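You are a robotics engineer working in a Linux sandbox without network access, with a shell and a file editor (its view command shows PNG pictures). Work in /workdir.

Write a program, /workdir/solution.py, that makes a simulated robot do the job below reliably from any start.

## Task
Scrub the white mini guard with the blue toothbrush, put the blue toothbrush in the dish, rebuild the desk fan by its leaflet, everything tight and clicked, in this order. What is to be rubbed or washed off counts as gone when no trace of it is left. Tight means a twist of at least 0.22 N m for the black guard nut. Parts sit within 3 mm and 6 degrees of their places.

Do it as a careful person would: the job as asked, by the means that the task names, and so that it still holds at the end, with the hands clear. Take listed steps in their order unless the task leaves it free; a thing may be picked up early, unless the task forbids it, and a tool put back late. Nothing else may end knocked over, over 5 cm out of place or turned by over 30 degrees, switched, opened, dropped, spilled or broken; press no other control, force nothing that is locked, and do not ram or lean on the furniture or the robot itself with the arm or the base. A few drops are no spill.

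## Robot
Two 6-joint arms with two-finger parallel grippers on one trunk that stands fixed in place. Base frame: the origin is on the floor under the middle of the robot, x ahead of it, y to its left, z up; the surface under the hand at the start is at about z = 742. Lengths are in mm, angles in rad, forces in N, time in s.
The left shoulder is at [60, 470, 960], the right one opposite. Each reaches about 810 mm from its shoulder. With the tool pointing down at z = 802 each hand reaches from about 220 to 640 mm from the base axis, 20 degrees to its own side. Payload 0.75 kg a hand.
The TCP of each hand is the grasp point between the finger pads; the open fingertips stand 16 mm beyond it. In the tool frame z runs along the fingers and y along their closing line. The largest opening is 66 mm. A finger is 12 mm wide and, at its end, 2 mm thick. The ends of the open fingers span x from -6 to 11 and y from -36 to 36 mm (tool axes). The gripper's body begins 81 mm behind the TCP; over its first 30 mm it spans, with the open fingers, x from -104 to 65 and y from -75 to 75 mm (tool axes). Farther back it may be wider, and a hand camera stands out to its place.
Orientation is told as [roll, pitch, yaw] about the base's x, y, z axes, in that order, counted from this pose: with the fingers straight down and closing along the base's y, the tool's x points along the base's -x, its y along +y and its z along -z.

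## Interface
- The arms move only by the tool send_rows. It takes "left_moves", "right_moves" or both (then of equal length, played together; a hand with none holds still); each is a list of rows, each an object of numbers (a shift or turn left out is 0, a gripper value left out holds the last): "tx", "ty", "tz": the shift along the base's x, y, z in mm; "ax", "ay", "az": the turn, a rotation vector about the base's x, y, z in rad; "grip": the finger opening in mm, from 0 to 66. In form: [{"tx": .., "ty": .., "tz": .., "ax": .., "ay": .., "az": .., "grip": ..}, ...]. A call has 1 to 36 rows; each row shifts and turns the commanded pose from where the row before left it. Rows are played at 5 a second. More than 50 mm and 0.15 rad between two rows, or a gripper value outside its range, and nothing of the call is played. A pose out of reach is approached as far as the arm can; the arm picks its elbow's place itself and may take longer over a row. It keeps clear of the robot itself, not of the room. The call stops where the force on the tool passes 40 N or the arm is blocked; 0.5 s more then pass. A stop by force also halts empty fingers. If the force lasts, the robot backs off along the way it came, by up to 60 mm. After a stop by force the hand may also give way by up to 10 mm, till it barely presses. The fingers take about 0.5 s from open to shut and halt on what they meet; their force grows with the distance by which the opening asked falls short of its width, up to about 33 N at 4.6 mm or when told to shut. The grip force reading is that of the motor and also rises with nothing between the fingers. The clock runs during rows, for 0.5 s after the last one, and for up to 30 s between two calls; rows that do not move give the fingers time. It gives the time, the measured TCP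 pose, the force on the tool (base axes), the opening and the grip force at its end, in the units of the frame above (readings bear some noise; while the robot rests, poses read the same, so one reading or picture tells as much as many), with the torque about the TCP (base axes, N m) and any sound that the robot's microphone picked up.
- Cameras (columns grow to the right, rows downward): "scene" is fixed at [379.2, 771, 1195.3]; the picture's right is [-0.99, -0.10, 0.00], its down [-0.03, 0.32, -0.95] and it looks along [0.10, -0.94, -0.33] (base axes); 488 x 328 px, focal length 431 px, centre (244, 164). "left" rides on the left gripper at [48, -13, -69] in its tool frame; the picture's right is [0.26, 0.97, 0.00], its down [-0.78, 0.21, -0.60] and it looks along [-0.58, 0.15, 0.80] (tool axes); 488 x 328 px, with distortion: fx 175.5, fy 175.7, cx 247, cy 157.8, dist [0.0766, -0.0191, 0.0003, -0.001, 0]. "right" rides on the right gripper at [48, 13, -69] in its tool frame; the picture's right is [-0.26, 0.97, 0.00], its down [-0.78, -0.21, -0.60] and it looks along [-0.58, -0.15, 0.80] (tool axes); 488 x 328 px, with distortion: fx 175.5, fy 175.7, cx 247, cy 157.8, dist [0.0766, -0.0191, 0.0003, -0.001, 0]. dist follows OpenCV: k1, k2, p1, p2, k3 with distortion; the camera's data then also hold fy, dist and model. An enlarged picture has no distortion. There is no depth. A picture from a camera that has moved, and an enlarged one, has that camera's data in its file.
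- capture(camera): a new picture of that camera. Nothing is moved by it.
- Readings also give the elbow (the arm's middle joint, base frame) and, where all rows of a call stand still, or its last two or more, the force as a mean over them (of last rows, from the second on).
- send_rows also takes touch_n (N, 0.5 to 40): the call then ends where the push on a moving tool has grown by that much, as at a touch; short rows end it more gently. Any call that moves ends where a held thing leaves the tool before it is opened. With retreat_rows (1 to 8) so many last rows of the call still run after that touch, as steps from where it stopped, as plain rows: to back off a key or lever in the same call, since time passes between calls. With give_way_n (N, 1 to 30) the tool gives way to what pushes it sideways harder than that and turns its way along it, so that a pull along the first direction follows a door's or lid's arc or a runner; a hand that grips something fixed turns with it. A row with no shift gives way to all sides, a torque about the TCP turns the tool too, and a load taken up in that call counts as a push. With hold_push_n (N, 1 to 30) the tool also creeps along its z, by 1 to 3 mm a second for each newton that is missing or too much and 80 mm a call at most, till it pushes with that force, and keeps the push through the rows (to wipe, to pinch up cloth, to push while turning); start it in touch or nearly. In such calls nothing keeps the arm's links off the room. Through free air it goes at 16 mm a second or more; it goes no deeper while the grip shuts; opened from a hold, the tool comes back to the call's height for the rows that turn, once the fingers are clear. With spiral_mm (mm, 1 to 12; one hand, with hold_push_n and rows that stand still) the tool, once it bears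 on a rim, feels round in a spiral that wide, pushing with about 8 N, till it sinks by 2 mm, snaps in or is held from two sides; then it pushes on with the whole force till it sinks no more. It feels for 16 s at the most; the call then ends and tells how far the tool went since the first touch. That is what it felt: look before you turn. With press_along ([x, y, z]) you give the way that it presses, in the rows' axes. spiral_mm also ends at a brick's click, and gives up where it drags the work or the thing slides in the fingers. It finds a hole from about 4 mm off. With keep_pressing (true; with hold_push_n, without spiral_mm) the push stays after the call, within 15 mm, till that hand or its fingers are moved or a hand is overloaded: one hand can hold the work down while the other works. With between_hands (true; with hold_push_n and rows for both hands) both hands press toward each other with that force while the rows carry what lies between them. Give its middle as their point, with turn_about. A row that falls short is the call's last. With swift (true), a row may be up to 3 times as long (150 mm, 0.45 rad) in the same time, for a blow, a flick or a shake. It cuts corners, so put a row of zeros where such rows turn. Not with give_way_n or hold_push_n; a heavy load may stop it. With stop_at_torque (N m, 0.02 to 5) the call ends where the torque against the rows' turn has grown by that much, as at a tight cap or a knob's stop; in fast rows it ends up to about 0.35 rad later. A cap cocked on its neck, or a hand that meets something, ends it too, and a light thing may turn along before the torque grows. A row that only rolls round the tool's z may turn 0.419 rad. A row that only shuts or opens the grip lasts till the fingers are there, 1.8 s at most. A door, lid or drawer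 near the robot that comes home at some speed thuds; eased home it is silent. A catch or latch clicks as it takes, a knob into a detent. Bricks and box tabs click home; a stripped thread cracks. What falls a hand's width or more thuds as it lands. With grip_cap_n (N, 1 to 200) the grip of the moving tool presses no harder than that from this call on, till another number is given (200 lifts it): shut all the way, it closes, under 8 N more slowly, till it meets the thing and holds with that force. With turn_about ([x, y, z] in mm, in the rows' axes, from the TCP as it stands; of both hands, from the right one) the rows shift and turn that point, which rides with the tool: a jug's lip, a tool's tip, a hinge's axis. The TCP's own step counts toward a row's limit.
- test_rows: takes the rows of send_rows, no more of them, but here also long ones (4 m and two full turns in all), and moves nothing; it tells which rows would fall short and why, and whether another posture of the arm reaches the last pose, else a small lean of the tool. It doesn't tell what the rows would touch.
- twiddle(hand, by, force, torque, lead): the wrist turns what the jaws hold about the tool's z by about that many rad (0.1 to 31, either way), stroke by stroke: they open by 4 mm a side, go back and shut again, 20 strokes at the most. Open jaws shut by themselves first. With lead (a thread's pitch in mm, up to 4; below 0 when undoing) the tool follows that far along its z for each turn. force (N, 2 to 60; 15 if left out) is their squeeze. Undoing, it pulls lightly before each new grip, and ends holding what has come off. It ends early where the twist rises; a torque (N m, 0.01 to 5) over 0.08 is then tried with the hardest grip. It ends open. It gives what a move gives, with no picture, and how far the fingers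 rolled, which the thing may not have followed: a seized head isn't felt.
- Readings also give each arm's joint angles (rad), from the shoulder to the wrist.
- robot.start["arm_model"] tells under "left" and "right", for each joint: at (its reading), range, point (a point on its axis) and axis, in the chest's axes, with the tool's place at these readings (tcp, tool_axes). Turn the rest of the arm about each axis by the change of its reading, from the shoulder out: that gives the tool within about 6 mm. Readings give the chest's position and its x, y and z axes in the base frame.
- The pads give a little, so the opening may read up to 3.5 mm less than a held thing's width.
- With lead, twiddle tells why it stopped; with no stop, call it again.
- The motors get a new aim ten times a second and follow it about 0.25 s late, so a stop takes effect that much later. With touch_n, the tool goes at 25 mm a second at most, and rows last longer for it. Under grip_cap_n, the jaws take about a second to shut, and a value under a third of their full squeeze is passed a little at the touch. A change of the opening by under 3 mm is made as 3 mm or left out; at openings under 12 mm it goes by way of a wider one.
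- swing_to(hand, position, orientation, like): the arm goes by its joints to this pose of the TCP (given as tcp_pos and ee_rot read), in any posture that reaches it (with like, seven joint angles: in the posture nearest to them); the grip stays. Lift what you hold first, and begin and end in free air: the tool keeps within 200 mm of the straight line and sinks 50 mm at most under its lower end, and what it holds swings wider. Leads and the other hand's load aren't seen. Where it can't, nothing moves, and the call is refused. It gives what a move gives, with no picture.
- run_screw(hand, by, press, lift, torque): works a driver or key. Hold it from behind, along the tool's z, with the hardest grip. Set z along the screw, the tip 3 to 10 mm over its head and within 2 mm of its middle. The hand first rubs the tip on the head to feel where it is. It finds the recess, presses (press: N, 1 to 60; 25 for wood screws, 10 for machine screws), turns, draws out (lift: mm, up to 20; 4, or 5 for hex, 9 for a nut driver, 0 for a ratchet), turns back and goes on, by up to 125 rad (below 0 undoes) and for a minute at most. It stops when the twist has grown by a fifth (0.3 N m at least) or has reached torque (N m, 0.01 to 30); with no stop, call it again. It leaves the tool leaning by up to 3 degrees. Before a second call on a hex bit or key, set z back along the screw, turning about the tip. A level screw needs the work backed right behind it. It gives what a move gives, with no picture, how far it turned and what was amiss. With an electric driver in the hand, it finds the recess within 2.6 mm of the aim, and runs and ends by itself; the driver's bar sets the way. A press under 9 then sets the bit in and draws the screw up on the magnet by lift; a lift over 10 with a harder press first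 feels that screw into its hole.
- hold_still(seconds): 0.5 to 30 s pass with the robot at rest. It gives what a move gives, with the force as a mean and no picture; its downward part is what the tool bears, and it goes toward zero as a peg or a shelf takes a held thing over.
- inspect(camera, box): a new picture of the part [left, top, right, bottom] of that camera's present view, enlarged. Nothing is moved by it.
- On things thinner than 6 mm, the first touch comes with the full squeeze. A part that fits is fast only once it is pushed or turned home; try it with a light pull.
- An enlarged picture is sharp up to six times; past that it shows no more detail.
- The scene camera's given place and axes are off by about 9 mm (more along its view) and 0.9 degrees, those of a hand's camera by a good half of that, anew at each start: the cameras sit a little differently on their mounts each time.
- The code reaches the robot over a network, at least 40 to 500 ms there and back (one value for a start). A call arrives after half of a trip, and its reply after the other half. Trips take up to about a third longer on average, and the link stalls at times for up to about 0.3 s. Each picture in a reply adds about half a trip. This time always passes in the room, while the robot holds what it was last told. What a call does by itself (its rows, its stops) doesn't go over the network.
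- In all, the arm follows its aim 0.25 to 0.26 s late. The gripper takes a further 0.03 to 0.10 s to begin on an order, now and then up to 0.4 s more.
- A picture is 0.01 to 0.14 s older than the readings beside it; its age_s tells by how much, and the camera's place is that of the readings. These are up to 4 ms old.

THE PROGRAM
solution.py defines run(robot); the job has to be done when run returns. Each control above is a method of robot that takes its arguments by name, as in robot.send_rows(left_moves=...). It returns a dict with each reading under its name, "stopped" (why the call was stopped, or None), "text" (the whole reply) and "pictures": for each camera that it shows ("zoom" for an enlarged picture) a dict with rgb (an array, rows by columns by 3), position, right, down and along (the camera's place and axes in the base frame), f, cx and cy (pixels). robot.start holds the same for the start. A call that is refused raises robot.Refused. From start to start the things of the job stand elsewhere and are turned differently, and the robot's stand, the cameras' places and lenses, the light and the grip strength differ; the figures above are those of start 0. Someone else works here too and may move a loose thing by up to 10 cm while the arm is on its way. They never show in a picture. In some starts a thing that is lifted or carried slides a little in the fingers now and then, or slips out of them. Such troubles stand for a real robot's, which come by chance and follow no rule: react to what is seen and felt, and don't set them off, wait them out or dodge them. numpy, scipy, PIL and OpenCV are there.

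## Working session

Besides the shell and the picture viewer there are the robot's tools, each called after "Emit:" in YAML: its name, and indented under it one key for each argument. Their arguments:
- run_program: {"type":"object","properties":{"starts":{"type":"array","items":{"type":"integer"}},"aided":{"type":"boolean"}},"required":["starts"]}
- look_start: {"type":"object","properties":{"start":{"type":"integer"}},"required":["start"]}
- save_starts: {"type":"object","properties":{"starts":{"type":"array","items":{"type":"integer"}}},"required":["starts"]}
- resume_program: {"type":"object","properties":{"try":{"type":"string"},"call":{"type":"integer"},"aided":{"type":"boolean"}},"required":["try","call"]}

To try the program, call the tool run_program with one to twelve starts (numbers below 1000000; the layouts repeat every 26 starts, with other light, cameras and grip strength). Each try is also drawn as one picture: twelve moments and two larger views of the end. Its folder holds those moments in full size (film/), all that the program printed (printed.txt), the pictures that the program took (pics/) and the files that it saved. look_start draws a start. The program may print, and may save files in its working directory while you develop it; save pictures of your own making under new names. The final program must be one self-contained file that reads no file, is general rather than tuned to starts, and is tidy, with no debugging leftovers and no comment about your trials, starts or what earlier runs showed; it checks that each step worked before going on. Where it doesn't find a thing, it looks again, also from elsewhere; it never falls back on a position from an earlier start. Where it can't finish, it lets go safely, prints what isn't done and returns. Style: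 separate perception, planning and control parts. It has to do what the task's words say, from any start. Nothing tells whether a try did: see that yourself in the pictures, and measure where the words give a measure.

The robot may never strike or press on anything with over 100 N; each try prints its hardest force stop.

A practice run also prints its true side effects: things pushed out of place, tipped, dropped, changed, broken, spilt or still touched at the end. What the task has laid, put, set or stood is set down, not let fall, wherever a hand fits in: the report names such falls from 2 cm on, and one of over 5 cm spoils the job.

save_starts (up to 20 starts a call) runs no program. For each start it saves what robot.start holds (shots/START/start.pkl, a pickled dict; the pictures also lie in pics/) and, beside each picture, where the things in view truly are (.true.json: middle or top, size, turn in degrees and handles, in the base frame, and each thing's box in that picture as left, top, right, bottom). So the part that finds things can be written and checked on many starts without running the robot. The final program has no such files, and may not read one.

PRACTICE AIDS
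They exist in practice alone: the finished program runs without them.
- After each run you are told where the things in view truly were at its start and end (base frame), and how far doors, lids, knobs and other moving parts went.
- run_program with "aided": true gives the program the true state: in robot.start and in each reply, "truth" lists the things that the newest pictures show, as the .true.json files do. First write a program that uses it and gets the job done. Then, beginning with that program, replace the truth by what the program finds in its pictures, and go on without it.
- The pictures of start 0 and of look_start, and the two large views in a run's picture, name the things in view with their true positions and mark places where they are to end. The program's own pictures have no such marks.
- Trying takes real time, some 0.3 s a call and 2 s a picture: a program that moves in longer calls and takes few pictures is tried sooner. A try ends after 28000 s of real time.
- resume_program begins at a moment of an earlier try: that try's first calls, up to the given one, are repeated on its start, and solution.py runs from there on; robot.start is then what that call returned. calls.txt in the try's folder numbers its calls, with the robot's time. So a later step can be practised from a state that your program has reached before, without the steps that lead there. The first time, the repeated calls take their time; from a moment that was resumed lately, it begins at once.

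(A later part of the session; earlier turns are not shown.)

```bash
cd /workdir; cat dev/spy.py; cat dev/e5.py; cat dev/an101.py; cat src/80_job.py
```

```text
"""dev-only tracing: trace.txt, fit overlays (fits/), views.pkl (jpeg), checkpoints (ck.pkl)"""
import pickle,time,os,sys,glob,json,numpy as np,cv2,math,traceback
np.set_printoptions(precision=1,suppress=True,linewidth=200)
def install(G,resume=None,stop=None,exp=None,troubles=4,drops=None,skip=(),tries=None):
    cv2.setNumThreads(1)
    if isinstance(resume,list): resume=next((r for r in resume if r[0].split('start')[-1]==os.getcwd().split('start')[-1]),None)
    S=dict(n=0,t=0,job=None,fit=0,depth=0);f=open('trace.txt','w',buffering=1);os.makedirs('fits',exist_ok=True);data=open('data.pkl','wb')
    def say(*a): print('%d %.0f'%(S['n'],S['t']),*a,file=f)
    def dump(*a): pickle.dump(a,data);data.flush()
    def pr(*a):
        say('!!',*a);S['tr']=S.get('tr',0)+1
        if S['tr']>=troubles and not exp: raise SystemExit
    G['print']=pr;G['say']=say
    six=lambda d:' '.join('%.1f'%x for x in d[:3])+' /'+' '.join('%.0f'%(x*1e3) for x in d[3:])
    call0=G['Link'].call
    def call(self,name,**k):
        cut=False
        if drops and name=='send_rows' and S.get('fuse') is not None:
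            for h,a in S['job'].hands.arms.items():
                rows=k.get(h+'_moves')
                if rows and a.load and any(x.name=='travel' for x in traceback.extract_stack()):
                    i=S['fuse'];S['fuse']-=len(rows)
                    if i<len(rows):
                        rows=[dict(x) for x in (rows+[{},{}])[:i+3]]+[{'grip':0.},{},{}];rows[i]['grip']=min(66.,a.opening+22);k[h+'_moves']=rows;cut=True;S['fuse']=None
        r=call0(self,name,**k)
        if cut: r['stopped']='TEST DROP: the held thing left the tool'
        S['n']+=1;S['t']=r.get('time',S['t'])
        if r.get('stopped') or r.get('heard'): say('**',name,r.get('stopped'),r.get('heard'))
        if name=='send_rows' and S['job']: dump('rows',S['n'],k,{x:y for x,y in r.items() if x not in('text','pictures','truth')},{h:a.command for h,a in S['job'].hands.arms.items()})
        return r
    def state(job):
        b=job.bench;ix=lambda t:None if t is None else b.things.index(t)
        return dict(rest=b.brush_rest,things=[{k:v for k,v in t.__dict__.items() if k!='part'} for t in b.things],plane=b.plane,fixtures=b.fixtures,dusty=job.dusty_level,
             gauged={(s,ix(t)):v for (s,t),v in job.gauged.items()},arms={h:(a.kin.joint_error,a.kin.mount_error,a.command,a.lead,ix(a.load),a.grasp) for h,a in job.hands.arms.items()})
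    G['Link'].call=call
    v0=G['View'].__init__
    def vinit(self,p,kin,op):
        v0(self,p,kin,op);self.n=S['n'];dump('view',S['n'],dict(p,rgb=cv2.imencode('.png',self.rgb)[1]),kin.sign,op)
    G['View'].__init__=vinit
    fit0=G['fit_edges'];parts=[p for p in G.values() if isinstance(p,G['Part'])]
    def fit(E,T,V,fr,reach=8.):
        r=fit0(E,T,V,fr,reach);nm=next((p.name for p in parts if p.edges is E),'?');who=next(x.name for x in traceback.extract_stack()[-2::-1] if x.name not in('fit_near','match','fit_standing','fit_loosely','fit_held','<genexpr>','<listcomp>'))
        if sys._getframe(1).f_code.co_name=='<genexpr>': return r
        dump('fit',S['n'],nm,T,[v.n for v in V],fr,reach,r.pose,r.share,who)
        if sys._getframe(1).f_code.co_name not in('fit_loosely','fit_held') and who not in('fit_tumbled','fit_fallen','leaning_fits'): say('  fit',nm.split()[0],who,'%.2f/%.1f'%r[1:],'at',r.pose[:3,3],'d',six(G['difference'](r.pose,T)))
        return r
    G['fit_edges']=fit
    def wrap(owner,name,before=None,after=None):
        g=G[name] if owner is None else getattr(G[owner],name);static=owner and isinstance(G[owner].__dict__[name],staticmethod)
        def w(*a,**k):
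            if before: before(*a,**k)
            n=S['n'];r=g(*a,**k);S['used']=S['n']-n
            if after: after(r,*a,**k)
            return r
        if owner is None: G[name]=w
        else: setattr(G[owner],name,staticmethod(w) if static else w)
    def cal(r,V,K): say('cal %.2f'%r,*[np.r_[k.joint_error*1e3,k.mount_error[:3]] for k in K]);dump('cal',[(k.sign,k.joint_error,k.mount_error) for k in K])
    wrap(None,'calibrate',after=cal)
    wrap(None,'fit_held',after=lambda r,E,T,*a:say('  held',next(p.name for p in parts if p.edges is E).split()[0],'%.2f'%r.share,'at',r.pose[:3,3],'d',six(G['difference'](r.pose,T))))
    wrap(None,'dustiness',after=lambda r,*a:say('  dust',''.join('?' if x!=x else '%x'%min(15,round(x*100)) for x in r)))
    wrap('Hands','pick',lambda s,t,l:say('pick',t.part.name,l.side,'cost %.0f lean %.2f'%(l.cost,math.acos(-(l.start@l.grasp.tool)[2,2])),l.start[:3,3],'->',l.end[:3,3]))
    def fuse(s,t,l):
        if not(drops and 'blue' in drops and 'white' in t.part.name and s.holder(s.bench.brush)): S['fuse']=None
        rng=S.setdefault('rng',np.random.default_rng(int(os.getcwd().split('start')[-1])));done=S.setdefault('dropped',[])
        if drops and 'blue' in t.part.name:
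            if l.grasp.tool[0,3]>50 and done.count(t)<drops.get('blue',0): done.append(t);S['fuse']=int(rng.integers(8,110))
        elif drops and t not in done:
            done.append(t)
            if rng.random()<drops.get(t.part.name.split()[0],0): S['fuse']=int(rng.integers(3,19))
    wrap('Hands','pick',fuse)
    wrap('Hands','take',after=lambda r,s,a,*x:say('  took',a.opening))
    for n in('set_down','touch','turn_in_place','search','recover','fit_on'): wrap('Hands',n,lambda *a,n=n,**k:say(n))
    wrap('Hands','descend',after=lambda r,a,g,*x:say('  descend',r,six(G['difference'](a.pose,g)),a.reading('ft_force')))
    wrap('Arm','settle',after=lambda r,a,T,tol=.6,tries=8:tol<1 and say('  settle',S['used'],six(G['difference'](a.pose,T))))
    wrap('Arm','relax',lambda a:say('  relax',sys._getframe(2).f_code.co_name,a.pose[:3,3],a.reading('ft_force'),a.reading('moment')[2]))
    def ck(job,name,step):
        say('=====',name,'cpu %.0f'%time.process_time());dump('ck',S['n'],S['t'],name,state(job))
        if stop and stop in name: raise SystemExit
    wrap('Job','persist',ck)
    def run(robot):
        if resume:
            D=records(resume[0]);c=[d for d in D if d[0]=='ck' and resume[1] in d[3]][0];st=c[4];S['n']=c[1]
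            robot.start['pictures']=[d for d in D if d[0]=='start'][0][1]
        dump('start',robot.start['pictures'])
        job=S['job']=G['Job'](robot)
        if resume:
            b=job.bench;b.plane,b.fixtures,job.dusty_level=st['plane'],st['fixtures'],st['dusty']
            for t,d in zip(b.things,st['things']): t.__dict__.update(d)
            b.brush_rest=st.get('rest',b.brush.pose)
            job.gauged={(s,b.things[i]):v for (s,i),v in st['gauged'].items()}
            for h,a in job.hands.arms.items():
                a.kin.joint_error,a.kin.mount_error,a.command,a.lead,i,a.grasp=st['arms'][h];a.load=None if i is None else b.things[i]
            cal(0,0,[a.kin for a in job.hands.arms.values()]);steps=job.steps();i=[n for n,_ in steps].index(c[3]);job.steps=lambda:steps[i:];job.left.pause();[a.anchor() for a in job.hands.arms.values()]
        if skip: st0=[x for x in job.steps() if not any(w in x[0] for w in skip)];job.steps=lambda:st0
        if tries: job.TRIES=tries
        try:
            if exp: exec(compile(open('/workdir/dev/'+exp).read(),exp,'exec'),dict(G,job=job,S=S,D=D if resume else None,six=six))
            else: job.run()
        except SystemExit: pass
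        except Exception: say('CRASH',traceback.format_exc(-3));print('CRASH')
    G['run']=run
def records(run):
    f=open(glob.glob(f'/workdir/runs/{run}*/data.pkl')[0] if not os.path.exists(f'/workdir/runs/{run}') else f'/workdir/runs/{run}/data.pkl','rb');D=[]
    while True:
        try: D.append(pickle.load(f))
        except Exception: return D
name,step=job.steps()[0]
cap=job.bench.caps[0];cap.pose=job.seat(job.bench.white,CAP_LOOSE,PIN_REACH);cap.mounted=True
job.persist(name,step)
job.persist(*job.steps()[1])
job.link.sounds.clear();job.TRIES=2
job.persist(*job.steps()[1])
job.hands.recover();job.clear_hands()
from frec import *
np.set_printoptions(precision=1,suppress=True,linewidth=160)
F=FRun('084_start307');b=F.b
pickle.dump((F.K,b),open('/tmp/f307.pkl','wb'))
print('motor',b.motor.pose[:3,3],'teal',b.teal.pose[:3,3],yaw_of(b.teal.pose))
for n,h,op in ((768,'right',50),(797,'right',66),(802,'right',66),(811,'right',55),(822,'right',55),(833,'right',55),(845,'right',55),(848,'right',55)):
    for h in SIDES:
        v=F.view(n,h,op);T,pts,ax=F.K[h].chain(v.joints)
        fit=TEAL_GUARD.fit_near(upright([685,-115,743],yaw_of(b.teal.pose)),[v],leeway(30,0.5,0.005,0.3),25) if n!=768 or 1 else None
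        print(n,h,'tcp',T[:3,3],'z',T[:3,2]*10,'wrist',pts[3],'elbow',pts[2],'q',np.round(v.joints,2).tolist(),'stretch %.0f'%norm(pts[3]-pts[0]),'teal',fit.pose[:3,3],'%.2f'%TEAL_GUARD.rating(fit))
# ======================================================================
# Control: the job
# ======================================================================

SHAFT_TIP, BOSS_TOP, STUD_TOP = 49.0, 19.5, 9.0
NUT_LOOSE, NUT_TIGHT, IMPELLER_LOOSE, CAP_LOOSE = 10.0, 2.7, 21.0, 42.5
NUT_PITCH, NUT_STROKE, FINAL_TWIST = 1.5, 5.6, 0.37
FIRM_PRESS, HARD_PRESS = (34, 3), (45, 7)
IN_DISH = raised(BRUSH.lying, 3)


class Job:
    """The steps of the task. Each one starts from how things stand, so that it can be tried again."""

    TRIES = 8

    def __init__(self, robot):
        self.hands = Hands(robot)
        self.bench, self.planner, self.link = self.hands.bench, self.hands.planner, self.hands.link
        self.left, self.right = self.hands.arms.values()
        self.gauged = {}
        self.dusty_level = None

    def steps(self):
        return [("find the things", self.hands.get_bearings),
                ("scrub the white guard", self.scrub),
                ("put the toothbrush in the dish", self.stow_brush),
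                ("clear the small parts from round the motor", self.clear_motor),
                ("mount the white guard", self.mount_white_guard),
                ("tighten the guard nut", self.mount_nut),
                ("click the impeller on", self.mount_impeller),
                ("mount the teal guard", self.mount_teal_guard),
                ("click the far rim cap on", functools.partial(self.mount_cap, 1)),
                ("click the near rim cap on", functools.partial(self.mount_cap, -1))]

    def run(self):
        to_do = self.steps()
        while to_do and self.persist(*to_do[0]):
            to_do.pop(0)
        self.persist("clear the hands", self.clear_hands)
        print("Not done: " + "; ".join(name for name, _ in to_do) if to_do else "The job is done.")

    def persist(self, name, step):
        for attempt in range(self.TRIES):
            try:
                if attempt:
                    self.hands.recover()
                step()
                return True
            except (Trouble, ValueError, cv2.error) as trouble:
                print(f"Trying to {name}: {trouble}.")
        return False

    def clear_hands(self):
        for arm in (self.left, self.right):
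            if arm.load is not None:
                self.hands.put_back(arm.load)
        for arm in (self.left, self.right):
            self.hands.park(arm)

    def locate(self, thing):
        """Finds a thing if it is lost; a rim cap that has fallen over is stood up again."""
        for _ in range(6):
            if thing.lost:
                self.hands.search(thing)
            if thing.part is not CAP or tilt_of(thing.pose) < 0.7:
                return
            self.hands.carry(thing, self.planner.righting_leg(thing))
            thing.lost = True
        raise Trouble("the rim cap does not come to stand upright")

    def fetch(self, thing, seat):
        """Gets a thing into a hand that can bring it to its seat; returns that hand and the pose to leave it in."""
        if self.hands.holder(thing):
            self.hands.put_back(thing)
            thing.lost = True
        self.locate(thing)
        for _ in range(4):
            leg, final = self.planner.next_leg(thing, seat)
            arm = self.hands.pick(thing, leg)
            if final:
                return arm, leg.end
            self.hands.set_down(arm, leg.end)
        raise Trouble(f"the {thing.part.name} gets no nearer to its place")

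    # ---- the brush

    @property
    def brush_bed(self):
        return self.bench.dish.pose @ IN_DISH

    def fetch_brush(self):
        """Gets the brush into the right hand by its head. If it has been dropped, it is first laid on its bristles."""
        brush = self.bench.brush
        self.hands.put_back(brush)
        for _ in range(6):
            self.locate(brush)
            if not (leg := self.planner.rescuing_leg()):
                self.fetch(brush, self.brush_bed)
                return
            self.hands.carry(brush, leg)
            brush.lost = True
        raise Trouble("the toothbrush does not come to lie on its bristles")

    def scrub(self):
        """The left hand holds the guard and turns it, since the brush would drag it along."""
        guard = self.bench.white
        self.hands.put_back(guard)
        self.locate(guard)
        if leg := self.planner.scrubbing_leg(brush_held=self.right.load is not None):
            self.hands.carry(guard, leg)
        force, dusty_before = 4.5, math.inf
        for _ in range(16):
            if not (spots := self.look_for_dust()):
                return
            if len(spots) >= dusty_before:
                force = min(force + 1.5, 9.0)
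                self.hands.put_back(self.bench.brush)
            leg, strokes = self.prepare_brush(spots)
            dusty_before = len(spots) if strokes else math.inf
            self.hands.turn_in_place(self.hands.pick(guard, leg), inverse(leg.start) @ leg.end)
            for stroke in strokes:
                self.rub([guard.pose @ inverse(leg.end) @ T for T in stroke.ends], force)
            self.hands.release(self.hands.use("left"), guard.pose)
        raise Trouble("the dust does not come off")

    def look_for_dust(self):
        guard, arm = self.bench.white, self.hands.use("left")
        levels = np.full(DUST_BINS, math.nan)
        for turn in (0.0, 0.9, -0.9):
            self.hands.face(arm, guard.pose[:3, 3], 250, turn, 0.0, 0.17)
            self.hands.match(guard, [self.hands.glance(arm, guard)], leeway(5, 0.5, 0.02, 0.08), 16)
            levels = np.where(np.isnan(levels), dustiness(arm.close_up(guard.pose[:3, 3], 82), guard.pose), levels)
            if np.isnan(levels).sum() <= 2:
                self.dusty_level = self.dusty_level or np.nanmedian(levels)
                return dust_spots(np.nan_to_num(levels), 0.55 * self.dusty_level)
        raise Trouble("part of the white guard can't be seen")

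    def prepare_brush(self, spots):
        """Sees to it that the right hand holds the brush well by its head; returns the hold and the strokes to make.

        Rubbing shifts the brush in the fingers. Once that hinders the strokes, it is set down and taken anew.
        """
        brush, arm = self.bench.brush, self.right
        fresh = min(BRUSH.grasps, key=lambda grasp: grasp.cost).tool
        for _ in range(4):
            if just_taken := arm.load is not brush:
                self.fetch_brush()
            self.hands.check_grasp(arm)
            slid = apply(arm.grasp, [2.5, 0, 16]) - BRUSH_HEAD
            say('   grasp',slid,'%.2f'%math.asin(-arm.grasp[0,2]),'spots',np.degrees(spots).round()) #DEV
            if abs(slid[0]) < 7 and -6.5 < slid[2] < 5 and abs(arm.grasp[0, 2]) < 0.28:
                leg, strokes = self.planner.scrubbing_hold(arm.grasp, spots)
                if strokes or just_taken or not self.planner.scrubbing_hold(fresh, spots)[1]:
                    return leg, strokes
            self.hands.put_back(brush)
        raise Trouble("the toothbrush keeps sliding in the fingers")

    def rub(self, ends, force, count=14):
        """Brushes to and fro between two poses of the brush."""
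        arm = self.right
        near, far = (T @ arm.grasp for T in ends)
        self.hands.travel(arm, raised(near, 25))
        arm.reach(raised(near, 8), 8, 2)
        arm.line(near, 4)
        joints = [arm.kin.joints(T) for T in between(near, far, 9, 1) + between(far, near, 9, 1)]
        arm.send(arm.aims(np.tile(joints, (count, 1)) + force * arm.yielding()))
        say('   rub',difference(arm.pose,near)[:3],arm.reading('ft_force'),'tilt %.2f'%tilt_of(ends[0]),difference(self.left.pose,self.bench.white.pose@self.left.grasp)[:3]) #DEV
        arm.line(raised(near, 25), 8)

    def stow_brush(self):
        brush, dish, arm = self.bench.brush, self.bench.dish, self.hands.use("right")
        if arm.load is not brush:
            self.locate(brush)
            if self.brush_in_dish():
                return
            self.fetch_brush()
        self.locate(dish)
        self.hands.face(arm, dish.middle, 260)
        self.hands.match(dish, [self.hands.glance(arm, dish)], leeway(4, 0.5, 0.003, 0.03))
        self.hands.set_down(arm, min(alike(DISH, dish.pose, 2), key=lambda T: strain(arm.kin, T @ IN_DISH @ arm.grasp)) @ IN_DISH)
        self.hands.measure(arm, brush, leeway(4, 3, 0.05, 0.04))
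        if not self.brush_in_dish():
            raise Trouble("the toothbrush does not lie in the dish")

    def brush_in_dish(self):
        ends = apply(inverse(self.bench.dish.pose) @ self.bench.brush.pose, [(-93, 0, 23), (93, 0, 14)])
        return (np.abs(ends) < [110, 24, 22]).all()

    # ---- the fan

    def gauge(self, base):
        """Has each hand measure a part that others are to be mounted on."""
        for side in SIDES:
            self.hands.measure(self.hands.use(side), base, leeway(3, 2, 0.005, 0.03))
            self.gauged[side, base] = base.pose

    def seat(self, base, height, along=0.0):
        """The pose on the motor's top, or on the white guard, that is so high and so far toward the motor's neck."""
        way = math.copysign(1, base.pose[:3, 0] @ self.bench.motor.pose[:3, 0])
        return base.pose @ pose(p=[way * along, 0, height + (MOTOR_TOP if base.part is MOTOR else 0)])

    def mount(self, thing, base, seat, gates):
        """Fetches a part and lowers it onto its seat; returns the arm, which still holds it."""
        arm, end = self.fetch(thing, seat)
        self.hands.fit_on(arm, self.gauged[arm.side, base] @ inverse(base.pose) @ end, gates)
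        thing.mounted = True
        return arm

    def confirm(self, arm, thing, seat, height=2.5):
        """Checks that a part sits on its seat, as an arm sees them."""
        thing.mounted = False
        self.hands.measure(arm, thing, leeway(3, 3, 0.03, 0.03))
        off = inverse(seat) @ thing.pose
        turn = abs(wrap(yaw_of(off), thing.part.period)) if thing.part.period else 0
        if norm(off[:2, 3]) > 3 or abs(off[2, 3]) > height or max(tilt_of(off), turn) > 0.09:
            raise Trouble(f"the {thing.part.name} does not sit in its place")
        thing.mounted = True

    def clear_motor(self):
        bench = self.bench
        cover = np.vstack([placed(WHITE_GUARD.solids, self.seat(bench.motor, 0)),
                           placed(TEAL_GUARD.solids, self.seat(bench.motor, TAB_TOP))])
        seats = [self.seat(bench.motor, NUT_LOOSE)] + [self.seat(bench.motor, CAP_LOOSE, s * PIN_REACH) for s in BOTH]
        for thing, seat in zip([bench.nut, *bench.caps], seats):
            self.hands.put_back(thing)
            self.locate(thing)
            if leg := self.planner.clearing_leg(thing, seat, cover):
                self.hands.carry(thing, leg)
        self.locate(bench.motor)
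        self.gauge(bench.motor)

    def mount_white_guard(self):
        guard, motor = self.bench.white, self.bench.motor
        seat = self.seat(motor, 0)
        if not guard.mounted:
            self.hands.release(self.mount(guard, motor, seat, [BOSS_TOP, STUD_TOP]))
        self.confirm(self.hands.use("right"), guard, seat)

    def mount_nut(self):
        nut, motor = self.bench.nut, self.bench.motor
        if not nut.mounted:
            self.hands.release(self.mount(nut, motor, self.seat(motor, NUT_LOOSE), [BOSS_TOP - NUT_LOOSE]))
        arm = self.hands.use("right")
        self.confirm(arm, nut, self.seat(motor, (NUT_LOOSE + NUT_TIGHT) / 2), 6.5)
        self.run_nut_down(arm)
        self.tighten_nut(arm)
        nut.pose = self.seat(motor, NUT_TIGHT)
        self.confirm(arm, nut, nut.pose)
        self.gauge(self.bench.white)

    def over_nut(self, arm, roll):
        """The upright tool pose that grips the nut's top, above the studs, at this roll of the wrist."""
        tips = self.seat(self.bench.motor, STUD_TOP + 3)[:3, 3]
        tips[2] = max(tips[2], self.bench.nut.pose[2, 3] + 6)
        return pose(tool_rotation(bearing(tips - arm.kin.shoulder) - roll), tips + 16 * UP)

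    def approach_nut(self, arm, roll):
        arm.set_fingers(66)
        self.hands.travel(arm, raised(self.over_nut(arm, roll), 45))
        arm.reach(raised(self.over_nut(arm, roll), 16), 10, 1.5)
        arm.line(self.over_nut(arm, roll), 6)

    def grip_nut(self, arm, roll, force):
        goal = self.over_nut(arm, roll)
        for _ in range(3):
            arm.settle(goal, 0.8)
            arm.come_to_rest()
            if norm(difference(arm.pose, goal)[:3]) < 2.5:
                break
        arm.set_fingers(0, force)
        if abs(arm.opening - NUT.width) > 3:
            arm.set_fingers(66)
            raise Trouble("the fingers have missed the nut")

    @staticmethod
    def leave_nut(arm):
        """The fingers open only a little until they are above the studs, which may stand right behind them."""
        arm.relax()
        arm.set_fingers(NUT.width + 5)
        arm.line(raised(arm.pose, 45))
        arm.set_fingers(66)

    def run_nut_down(self, arm):
        """Spins the nut in a light grip until it bears; the open fingers go back outside the studs."""
        nut = self.bench.nut
        self.approach_nut(arm, -NUT_STROKE / 2)
        for _ in range(12):
            self.grip_nut(arm, -NUT_STROKE / 2, 12)
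            if arm.roll(NUT_STROKE, 0.41, stop_at_torque=0.15):
                self.leave_nut(arm)
                return
            arm.set_fingers(66)
            if arm.roll(-NUT_STROKE, 0.41):
                arm.line(raised(arm.pose, 30))
                return
            nut.pose = raised(nut.pose, -NUT_PITCH * NUT_STROKE / (2 * math.pi))
        raise Trouble("the nut turns without getting tight")

    def tighten_nut(self, arm):
        self.approach_nut(arm, -1.0)
        self.grip_nut(arm, -1.0, 200)
        twist = 0.0
        for count in range(45):
            stopped = arm.roll(0.025 if count < 3 or twist > 0.12 else 0.07, 0.04)
            twist = arm.reading("moment")[2]
            if stopped or twist > FINAL_TWIST:
                break
        above_studs = arm.pose[2, 3] - 16 > self.seat(self.bench.motor, STUD_TOP - 1)[2, 3]
        self.leave_nut(arm)
        if twist < 0.8 * FINAL_TWIST or not above_studs:
            raise Trouble("the nut is not tight yet")

    def click_home(self, thing):
        """Presses a mounted part down until it snaps: in the grip first, then with the fingertips, and harder the next time."""
        def snapped():
            return "snap" in "".join(self.link.sounds).rpartition("pop")[2]

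        if holder := self.hands.holder(thing):
            holder.press(snapped, 19)
            self.hands.release(holder)
        else:
            self.hands.measure(self.hands.watcher(thing.middle), thing, leeway(2, 1, 0.005, 0.001))
        if not snapped() and (touch := self.planner.pressing_touch(thing)):
            arm = self.hands.touch(*touch)
            arm.press(snapped, *(FIRM_PRESS if holder else HARD_PRESS))
            arm.line(raised(arm.pose, 25))
        if not snapped():
            raise Trouble(f"the {thing.part.name} has not clicked")

    def mount_impeller(self):
        impeller, motor = self.bench.impeller, self.bench.motor
        if not impeller.mounted:
            self.link.sounds.clear()
            self.mount(impeller, motor, self.seat(motor, IMPELLER_LOOSE), [SHAFT_TIP - IMPELLER_LOOSE])
        self.click_home(impeller)

    def mount_teal_guard(self):
        guard, white = self.bench.teal, self.bench.white
        seat = self.seat(white, TAB_TOP)
        if not guard.mounted:
            if not self.hands.holder(guard):
                self.locate(guard)
                if leg := self.planner.dragging_leg(guard):
                    self.hands.drag(guard, TEAL_BY_LUG, leg)
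            self.hands.release(self.mount(guard, white, seat, [16]))
        self.confirm(self.hands.use("right"), guard, seat)

    def mount_cap(self, end):
        cap, white = self.bench.caps[end < 0], self.bench.white
        if not cap.mounted:
            self.link.sounds.clear()
            self.mount(cap, white, self.seat(white, CAP_LOOSE, end * PIN_REACH), [11.5])
        self.click_home(cap)


def run(robot):
    Job(robot).run()
```

```bash
cd /workdir; cat src/70_hands.py
```

```text
# ======================================================================
# Control: looking at things and handling them
# ======================================================================

class Askew(Trouble):
    """A held thing can't be made out where the fingers should have it."""


# The left camera's place, the point that it looks at and the hand's yaw; the right arm mirrors them.
SURVEY = [((300, 200, 1090), (430, 0), 1.1), ((450, 330, 1060), (480, 100), 0.8), ((240, 300, 1050), (560, 150), 0.5),
          ((330, 230, 1150), (620, -40), 0.2), ((470, 220, 1080), (620, 200), 0.0), ((250, 220, 1040), (400, -60), -0.2),
          ((330, 400, 1080), (500, 80), -0.5), ((260, 330, 1140), (560, -20), -0.8), ((500, 330, 1060), (560, 0), -1.1),
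          ((380, 260, 1050), (400, 200), -1.4), ((300, 420, 1100), (560, 200), -1.6), ((520, 300, 1120), (420, -20), -1.9),
          ((400, 330, 1060), (330, 40), -2.3), ((460, 280, 1100), (520, 120), -2.7)]
BRUSH_PARKING = pose(tool_rotation(0.5), [300, -270, 990])


def survey_pose(kin, eye, target, yaw):
    mirror = np.array([1, -kin.sign, 1])
    R = tool_rotation(-yaw * kin.sign)
    looks, wanted = R @ unit([-0.3, -0.1 * kin.sign, 0.96]), unit(mirror * (np.r_[target, 750] - eye))
    R = rot(unit(np.cross(looks, wanted)) * math.acos(looks @ wanted)) @ R
    return pose(R, mirror * eye - R @ kin.nominal_mount[:3, 3])


class Hands:
    """What both arms can do with the things on the bench."""

    def __init__(self, robot):
        self.link = Link(robot)
        self.arms = {side: Arm(self.link, side) for side in SIDES}
        self.bench = Bench()
        self.planner = Planner(self.bench, {side: arm.kin for side, arm in self.arms.items()})
        self.survey_shifts = itertools.cycle((0, 40, 80))

    def other(self, arm):
        return next(a for a in self.arms.values() if a is not arm)

    def obstacles(self, arm):
        """The solids that an arm has to keep clear of, the other hand among them."""
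        other = self.other(arm)
        hand = [solid(z - 20, z + 20, x, y, r=20) for x, y, z in apply(other.pose, hand_points(round(other.opening))[::2])]
        return np.vstack([self.bench.solids(arm.load, other.load), hand])

    def travel(self, arm, goal):
        legs = route(arm.kin, arm.pose, goal, arm.points, self.obstacles(arm), self.bench.floor(goal[:3, 3]))
        for leg in legs:
            arm.follow(leg, 24 if arm.load else 34)
            if arm.adrift or leg is legs[-1]:
                arm.come_to_rest()

    def park(self, arm):
        goal = BRUSH_PARKING if arm.load is self.bench.brush and arm.side == "right" else arm.parking
        if norm(difference(arm.pose, goal)[:3]) > 40:
            self.travel(arm, goal)

    def use(self, side):
        """An arm, once the other one is out of its way."""
        self.park(self.other(self.arms[side]))
        return self.arms[side]

    def holder(self, thing):
        return next((arm for arm in self.arms.values() if arm.load is thing), None)

    # ---- looking

    def survey(self):
        """Wide and narrow views of the whole bench from every empty hand, from other places than last time."""
        arms, wide, narrow = [arm for arm in self.arms.values() if arm.load is None], [], []
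        shift = next(self.survey_shifts)
        for arm in arms:
            if arm.opening < 60:
                arm.set_fingers(66)
        for eye, target, yaw in SURVEY:
            ways = {arm: arm.kin.joints(survey_pose(arm.kin, np.add(eye, [0, shift, 0]), target, yaw)) - arm.joints for arm in arms}
            shares = eased(3 + int(max(np.abs(way * [13, 13, 11, 7, 9, 8]).max() for way in ways.values())))
            self.link.play({arm: arm.aims(arm.joints + np.outer(shares, way)) for arm, way in ways.items()}, rest=2)
            wide += [arm.picture() for arm in arms]
            narrow += [arm.enlarged(Arm.STEADY_BOX) for arm in arms]
        for arm in arms:
            self.park(arm)
        return wide, narrow

    def get_bearings(self):
        """Calibrates the arms and finds the things."""
        for arm in self.arms.values():
            arm.anchor()
        wide, narrow = self.survey()
        if calibrate(narrow, [arm.kin for arm in self.arms.values()]) > 1.5:
            raise Trouble("the pictures of the hands' cameras do not agree")
        for view in wide:
            view.place()
        if missing := self.bench.take_stock(wide, narrow):
            raise Trouble("not found: " + ", ".join(thing.part.name for thing in missing))
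        self.bench.furnish()

    def face(self, arm, target, distance, turn=0.0, lean=0.0, aim=0.13):
        self.travel(arm, vantage(arm.kin, target, distance, arm.points, self.obstacles(arm), turn, lean, aim))

    @staticmethod
    def glance(arm, thing):
        return arm.close_up(thing.middle, thing.part.radius + 16)

    @staticmethod
    def match(thing, views, freedom, reach=10.0):
        """Corrects a thing's pose by these views of it."""
        fit = thing.part.fit_near(thing.pose, views, freedom, reach)
        if thing.part.rating(fit) < GOOD_FIT:
            raise Lost(thing)
        thing.pose = fit.pose

    def two_views(self, arm, thing):
        """Close views from two sides; a leaning guard shows its face only from above."""
        views, leaning = [], isinstance(thing.part, Guard) and tilt_of(thing.pose) > 0.4
        for turn in (-0.8, 0.8):
            self.face(arm, thing.middle, 150 + 0.8 * thing.part.radius, turn, 0.0 if leaning else 0.35, 0.2)
            views.append(self.glance(arm, thing))
        return views

    def measure(self, arm, thing, freedom):
        """Corrects a thing's pose by close views from two sides."""
        self.match(thing, self.two_views(arm, thing), freedom)

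    def watcher(self, point):
        """The arm that is best placed to look at a point, with its fingers out of the way."""
        arm = self.use(min(self.arms.values(), key=lambda a: norm(point - a.kin.shoulder)).side)
        if arm.load is None and arm.opening < 60:
            arm.set_fingers(66)
        return arm

    def examine(self, thing, guess):
        """Sees from close by how a thing lies that may have tipped or turned over; tells whether it is there."""
        part, seen = thing.part, dataclasses.replace(thing, pose=guess)
        fit = part.fit_tumbled(guess, self.two_views(self.watcher(seen.middle), seen), self.bench.floor(seen.middle))
        say('   examined',part.name,'%.2f'%part.rating(fit),fit.pose[:3,3],'yaw %.2f roll %.2f tilt %.2f'%(yaw_of(fit.pose),roll_of(fit.pose),tilt_of(fit.pose))) #DEV
        if part.rating(fit) > part.sure_fit:
            thing.pose, thing.lost = self.bench.levelled(part, fit.pose), False
        return not thing.lost

    def look_round(self, centre):
        """Wide and narrow views of the area round a place, and that area."""
        arm, wide, narrow = self.watcher(centre), [], []
        for turn, lean in ((-1.4, 0.1), (-0.6, 0.2), (0.0, -0.1), (0.6, 0.2), (1.4, 0.1)):
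            self.face(arm, centre, 360, turn, lean, 0.33)
            wide.append(arm.picture())
            narrow.append(arm.enlarged(Arm.STEADY_BOX))
        return wide, narrow, centre[:2] + [[-140], [140]]

    def look_all_over(self):
        for arm in self.arms.values():
            self.park(arm)
        return *self.survey(), self.bench.motor.pose[:2, 3] + MAT + [[-60], [60]]

    def search(self, thing):
        """Looks for a lost thing round where it was last seen, then all over the bench."""
        for look in (functools.partial(self.look_round, self.bench.standing(thing.middle)[:3, 3]), self.look_all_over):
            found = self.bench.find_again(thing, *look())
            if found is not None and self.examine(thing, found):
                return
        raise Trouble(f"the {thing.part.name} can't be found")

    def check_grasp(self, arm):
        """Sees how the held thing sits in the fingers by now.

        A hand hides the brush from its own camera, so it shows it to the other one.
        """
        thing, watcher = arm.load, arm
        if thing is self.bench.brush:
            self.park(arm)
            watcher = self.other(arm)
            self.face(watcher, (arm.pose @ inverse(arm.grasp))[:3, 3] + 15 * UP, 380, 0.0, 0.9)
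        thing.pose = arm.pose @ inverse(arm.grasp)
        views = [self.glance(watcher, thing)]
        if watcher is not arm:
            views.append(arm.close_up(apply(thing.pose, BRUSH_HEAD), 30))
        fit = fit_held(thing.part.edges, thing.pose, views, arm.pose)
        if fit.share < GOOD_FIT:
            raise Askew(f"the {thing.part.name} does not sit in the fingers as it should")
        thing.pose, arm.grasp = fit.pose, inverse(fit.pose) @ arm.pose

    # ---- handling

    def take(self, arm, thing, grasp, freedom):
        """Closes in on a thing from just before it, and grips it."""
        arm.reach(backed(thing.pose @ grasp.tool, 16), 12, 1.5)
        self.match(thing, [self.glance(arm, thing)], freedom, 6)
        arm.reach(thing.pose @ grasp.tool, 6, 0.7)
        arm.set_fingers(0)
        missed = apply(inverse(thing.pose @ grasp.tool), arm.pose[:3, 3])
        if arm.opening < 0.5 or abs(arm.opening - thing.part.width) > 3.5:
            arm.set_fingers(thing.part.opening)
            arm.line(backed(arm.pose, 40))
            raise Lost(thing)
        arm.load, arm.grasp = thing, grasp.tool @ pose(p=missed * [1, 0, 1])

    @staticmethod
    def release(arm, place=None):
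        """Lets go of a thing that rests at a known place, or else just where the hand has it."""
        thing = arm.load
        thing.pose = arm.pose @ inverse(arm.grasp) if place is None else place
        arm.relax()
        arm.set_fingers(thing.part.opening)
        arm.load = None
        arm.line(backed(arm.pose, 40))

    def pick(self, thing, leg):
        if load := self.arms[leg.side].load:
            self.put_back(load)
            raise Trouble(f"the {load.part.name} had to be set down first")
        arm, thing.pose = self.use(leg.side), leg.start
        turn = 0.04 if thing.part.period else 0.001
        arm.set_fingers(thing.part.opening)
        standoffs, solids = [backed(thing.pose @ leg.grasp.tool, way) for way in (55, 42, 30)], self.bench.solids(thing)
        self.travel(arm, min(standoffs, key=lambda T: round(crowding(apply(T, arm.points), solids))))
        self.match(thing, [self.glance(arm, thing)], leeway(5, 0.5, 0.005, turn), 13)
        self.take(arm, thing, leg.grasp, leeway(2, 0.3, 0.003, turn / 4))
        thing.came_from = thing.pose
        arm.line(raised(arm.pose, 3), 3)
        return arm

    def set_down(self, arm, place):
        """Sets the held thing down; if its hold can't be made out, it has to be looked for afterward."""
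        thing = arm.load
        if thing is not self.bench.brush:
            self.travel(arm, raised(place @ arm.grasp, 22))
        try:
            self.check_grasp(arm)
        except Askew:
            thing.lost = True
        if strain(arm.kin, place @ arm.grasp) == math.inf:
            place = self.planner.resting_place(thing, arm.side, arm.grasp)
        self.travel(self.use(arm.side), raised(place @ arm.grasp, 22))
        arm.reach(raised(place @ arm.grasp, 6), 8, 1.5)
        arm.line(raised(place @ arm.grasp, -1.5), 3)
        self.release(arm, place)

    def carry(self, thing, leg):
        self.set_down(self.pick(thing, leg), leg.end)

    def drag(self, thing, handle, leg):
        """Draws a thing over the mat; `handle` is the part as it is held for that, which won't do to carry it."""
        arm, part, thing.part = self.arms[leg.side], thing.part, handle
        try:
            self.pick(thing, leg)
            arm.line(raised(leg.end @ arm.grasp, 3), 8)
            arm.line(leg.end @ arm.grasp, 3)
            self.release(arm, leg.end)
        except Trouble:
            self.planner.mishaps.append(leg.start @ leg.grasp.tool)
            if arm.load is thing:
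                arm.come_to_rest()
                arm.set_fingers(handle.opening)
                arm.load, thing.lost = None, True
            raise
        finally:
            thing.part = part

    def put_back(self, thing):
        """Sets a thing down, if a hand holds it."""
        if arm := self.holder(thing):
            self.set_down(self.use(arm.side), self.planner.resting_place(thing, arm.side, arm.grasp))

    def touch(self, side, place):
        """Lays the tips of the shut fingers on something from above; returns the arm."""
        arm = self.use(side)
        arm.set_fingers(0)
        self.travel(arm, raised(place, 15))
        arm.reach(raised(place, 4), 6)
        arm.line(raised(place, -2), 3)
        return arm

    def turn_in_place(self, arm, turn):
        """Turns a thing that has just been picked up, low over the mat, and goes on holding it down there."""
        thing = arm.load
        start, end = thing.pose, thing.pose @ turn
        arm.follow([arm.pose] + [raised(T, 9) @ arm.grasp for T in [start] + between(start, end, 10, 0.06)], 18)
        self.check_grasp(arm)
        arm.reach(raised(end @ arm.grasp, 4), 6, 2)
        arm.line(raised(end @ arm.grasp, -2), 3)
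        thing.pose = thing.came_from = end

    def fit_on(self, arm, seat, gates):
        """Threads the held part onto its seat, lining it up at each of the heights where something enters it."""
        top = gates[0] + 3
        self.travel(arm, raised(seat @ arm.grasp, top + 10))
        for offset in [np.zeros(3), np.zeros(3), *(1.6 * spokes(5))]:
            arm.settle(raised(seat @ arm.grasp, top + 10), 2)
            self.check_grasp(arm)
            if not self.planner.can_seat(arm.load, arm.side, seat @ arm.grasp, top):
                raise Askew(f"the {arm.load.part.name} has shifted too far in the fingers")
            if self.descend(arm, shifted(seat, offset) @ arm.grasp, gates):
                self.check_grasp(arm)
                if arm.load.pose[2, 3] - seat[2, 3] < 4.6:
                    return
            arm.line(raised(seat @ arm.grasp, top + 10), 6)
        raise Trouble(f"the {arm.load.part.name} does not go onto its seat")

    @staticmethod
    def descend(arm, goal, gates):
        """Lowers the hand to the goal past each gate, feeling round where it is held up; tells whether it got there.

        A leaning hand that is held up yields forward and so jams the part on its pin; drawing it back frees it.
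        """
        for gate in gates:
            below = raised(goal, gate - 9)
            arm.reach(raised(goal, gate + 3), 6)
            arm.line(below, 3)
            for radius in (1.5, 2.5, None):
                if arm.pose[2, 3] - below[2, 3] < 5:
                    break
                if radius is None:
                    return False
                say('   feel',difference(arm.pose,goal)[:3],arm.reading('ft_force')) #DEV
                arm.circle(raised(below, -1), radius)
        arm.line(raised(goal, -2.5), 4)
        if arm.pose[2, 3] - goal[2, 3] > 2.5:
            say('   jam',difference(arm.pose,goal)[:3],arm.reading('ft_force')) #DEV
            arm.circle(shifted(raised(goal, -2.5), -4 * goal[:3, 2] * [1, 1, 0]), 1.5)
        return True

    def recover(self):
        """After trouble: notes what has left the fingers and where a hand was stopped, and lifts the hands clear."""
        for arm in self.arms.values():
            if arm.adrift:
                self.planner.mishaps.append(arm.pose)
            arm.come_to_rest()
            if arm.load is not None:
                arm.load.pose, arm.load.lost = arm.pose @ inverse(arm.grasp), False
                if arm.has_lost_load:
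                    arm.load.lost, arm.load.mounted, arm.load = True, False, None
            if arm.pose[2, 3] < 940:
                arm.line(raised(arm.pose, 15) if arm.load else backed(arm.pose, 40), 8)
```

```bash
cd /workdir; ls runs | tail -14; sed -n 730,775p runs/084_start307*/calls.txt | cut -c1-200; cat dev/frec.py; sed -n 1,140p src/40_*.py | grep -n "def \|class " ; ls src
```

```text
083_start302
083_start303
084_start304
084_start305
084_start306
084_start307
084_start308
084_start309
084_start310
084_start311
084_start312
084_start313
084_start314
084_start315
730 1190.3 s inspect
731 1192.6 s send_rows
732 1193.4 s swing_to
733 1193.7 s capture
734 1193.8 s inspect
735 1195.3 s send_rows
736 1196.1 s swing_to
737 1196.2 s capture
738 1196.3 s inspect
739 1229.6 s send_rows
740 1230.4 s swing_to
741 1230.5 s inspect
742 1231.6 s send_rows
743 1234.2 s send_rows
744 1235.2 s send_rows
745 1236.0 s swing_to
746 1236.1 s inspect
747 1248.6 s send_rows
748 1250.2 s send_rows
749 1258.0 s send_rows
750 1258.8 s send_rows
751 1260.0 s send_rows
752 1262.0 s send_rows
753 1262.8 s swing_to
754 1263.0 s inspect
755 1265.1 s send_rows
756 1265.9 s swing_to
757 1266.7 s swing_to
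758 1268.7 s send_rows
759 1279.3 s send_rows
760 1281.0 s send_rows
761 1288.4 s send_rows
762 1289.8 s send_rows
763 1290.8 s send_rows
764 1291.7 s swing_to
765 1291.9 s inspect
766 1294.0 s send_rows
767 1294.8 s swing_to
768 1295.6 s swing_to
769 1297.6 s send_rows
770 1308.7 s send_rows
771 1310.0 s send_rows
772 1311.0 s send_rows
773 1312.2 s send_rows
774 1313.4 s send_rows
775 1314.3 s swing_to
"""rebuilds calibration and bench of a final-build run from its pics: F=FRun('066_start184'); F.view(479,'right'); F.b"""
from rec import *
class FRun:
    def __init__(s,run):
        s.F={int(f.split('/')[-1].split('_')[0]):f for f in glob.glob(f'/workdir/runs/{run}/pics/*.png')};s.K={h:Kinematics(h) for h in SIDES}
        ns=sorted(s.F)[1:57];V=[s.view(n,SIDES[i%2]) for i,n in enumerate(ns)]
        wide,narrow=[v for i,v in enumerate(V) if i%4<2],[v for i,v in enumerate(V) if i%4>1]
        calibrate(narrow,list(s.K.values()));[v.place() for v in wide];s.b=Bench();s.b.take_stock(wide,narrow);s.b.furnish()
    def view(s,n,h,op=66):
        f=s.F[n];v=View(dict(json.load(open(f[:-3]+'json')),rgb=cv2.imread(f)[...,::-1]),s.K[h],op);v.n=n;return v
00_head.py
10_geometry.py
12_solids.py
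20_views.py
30_fit.py
32_find.py
35_parts.py
38_bench.py
50_plan.py
60_arm.py
70_hands.py
80_job.pysed: can't read src/40_*.py: No such file or directory
```

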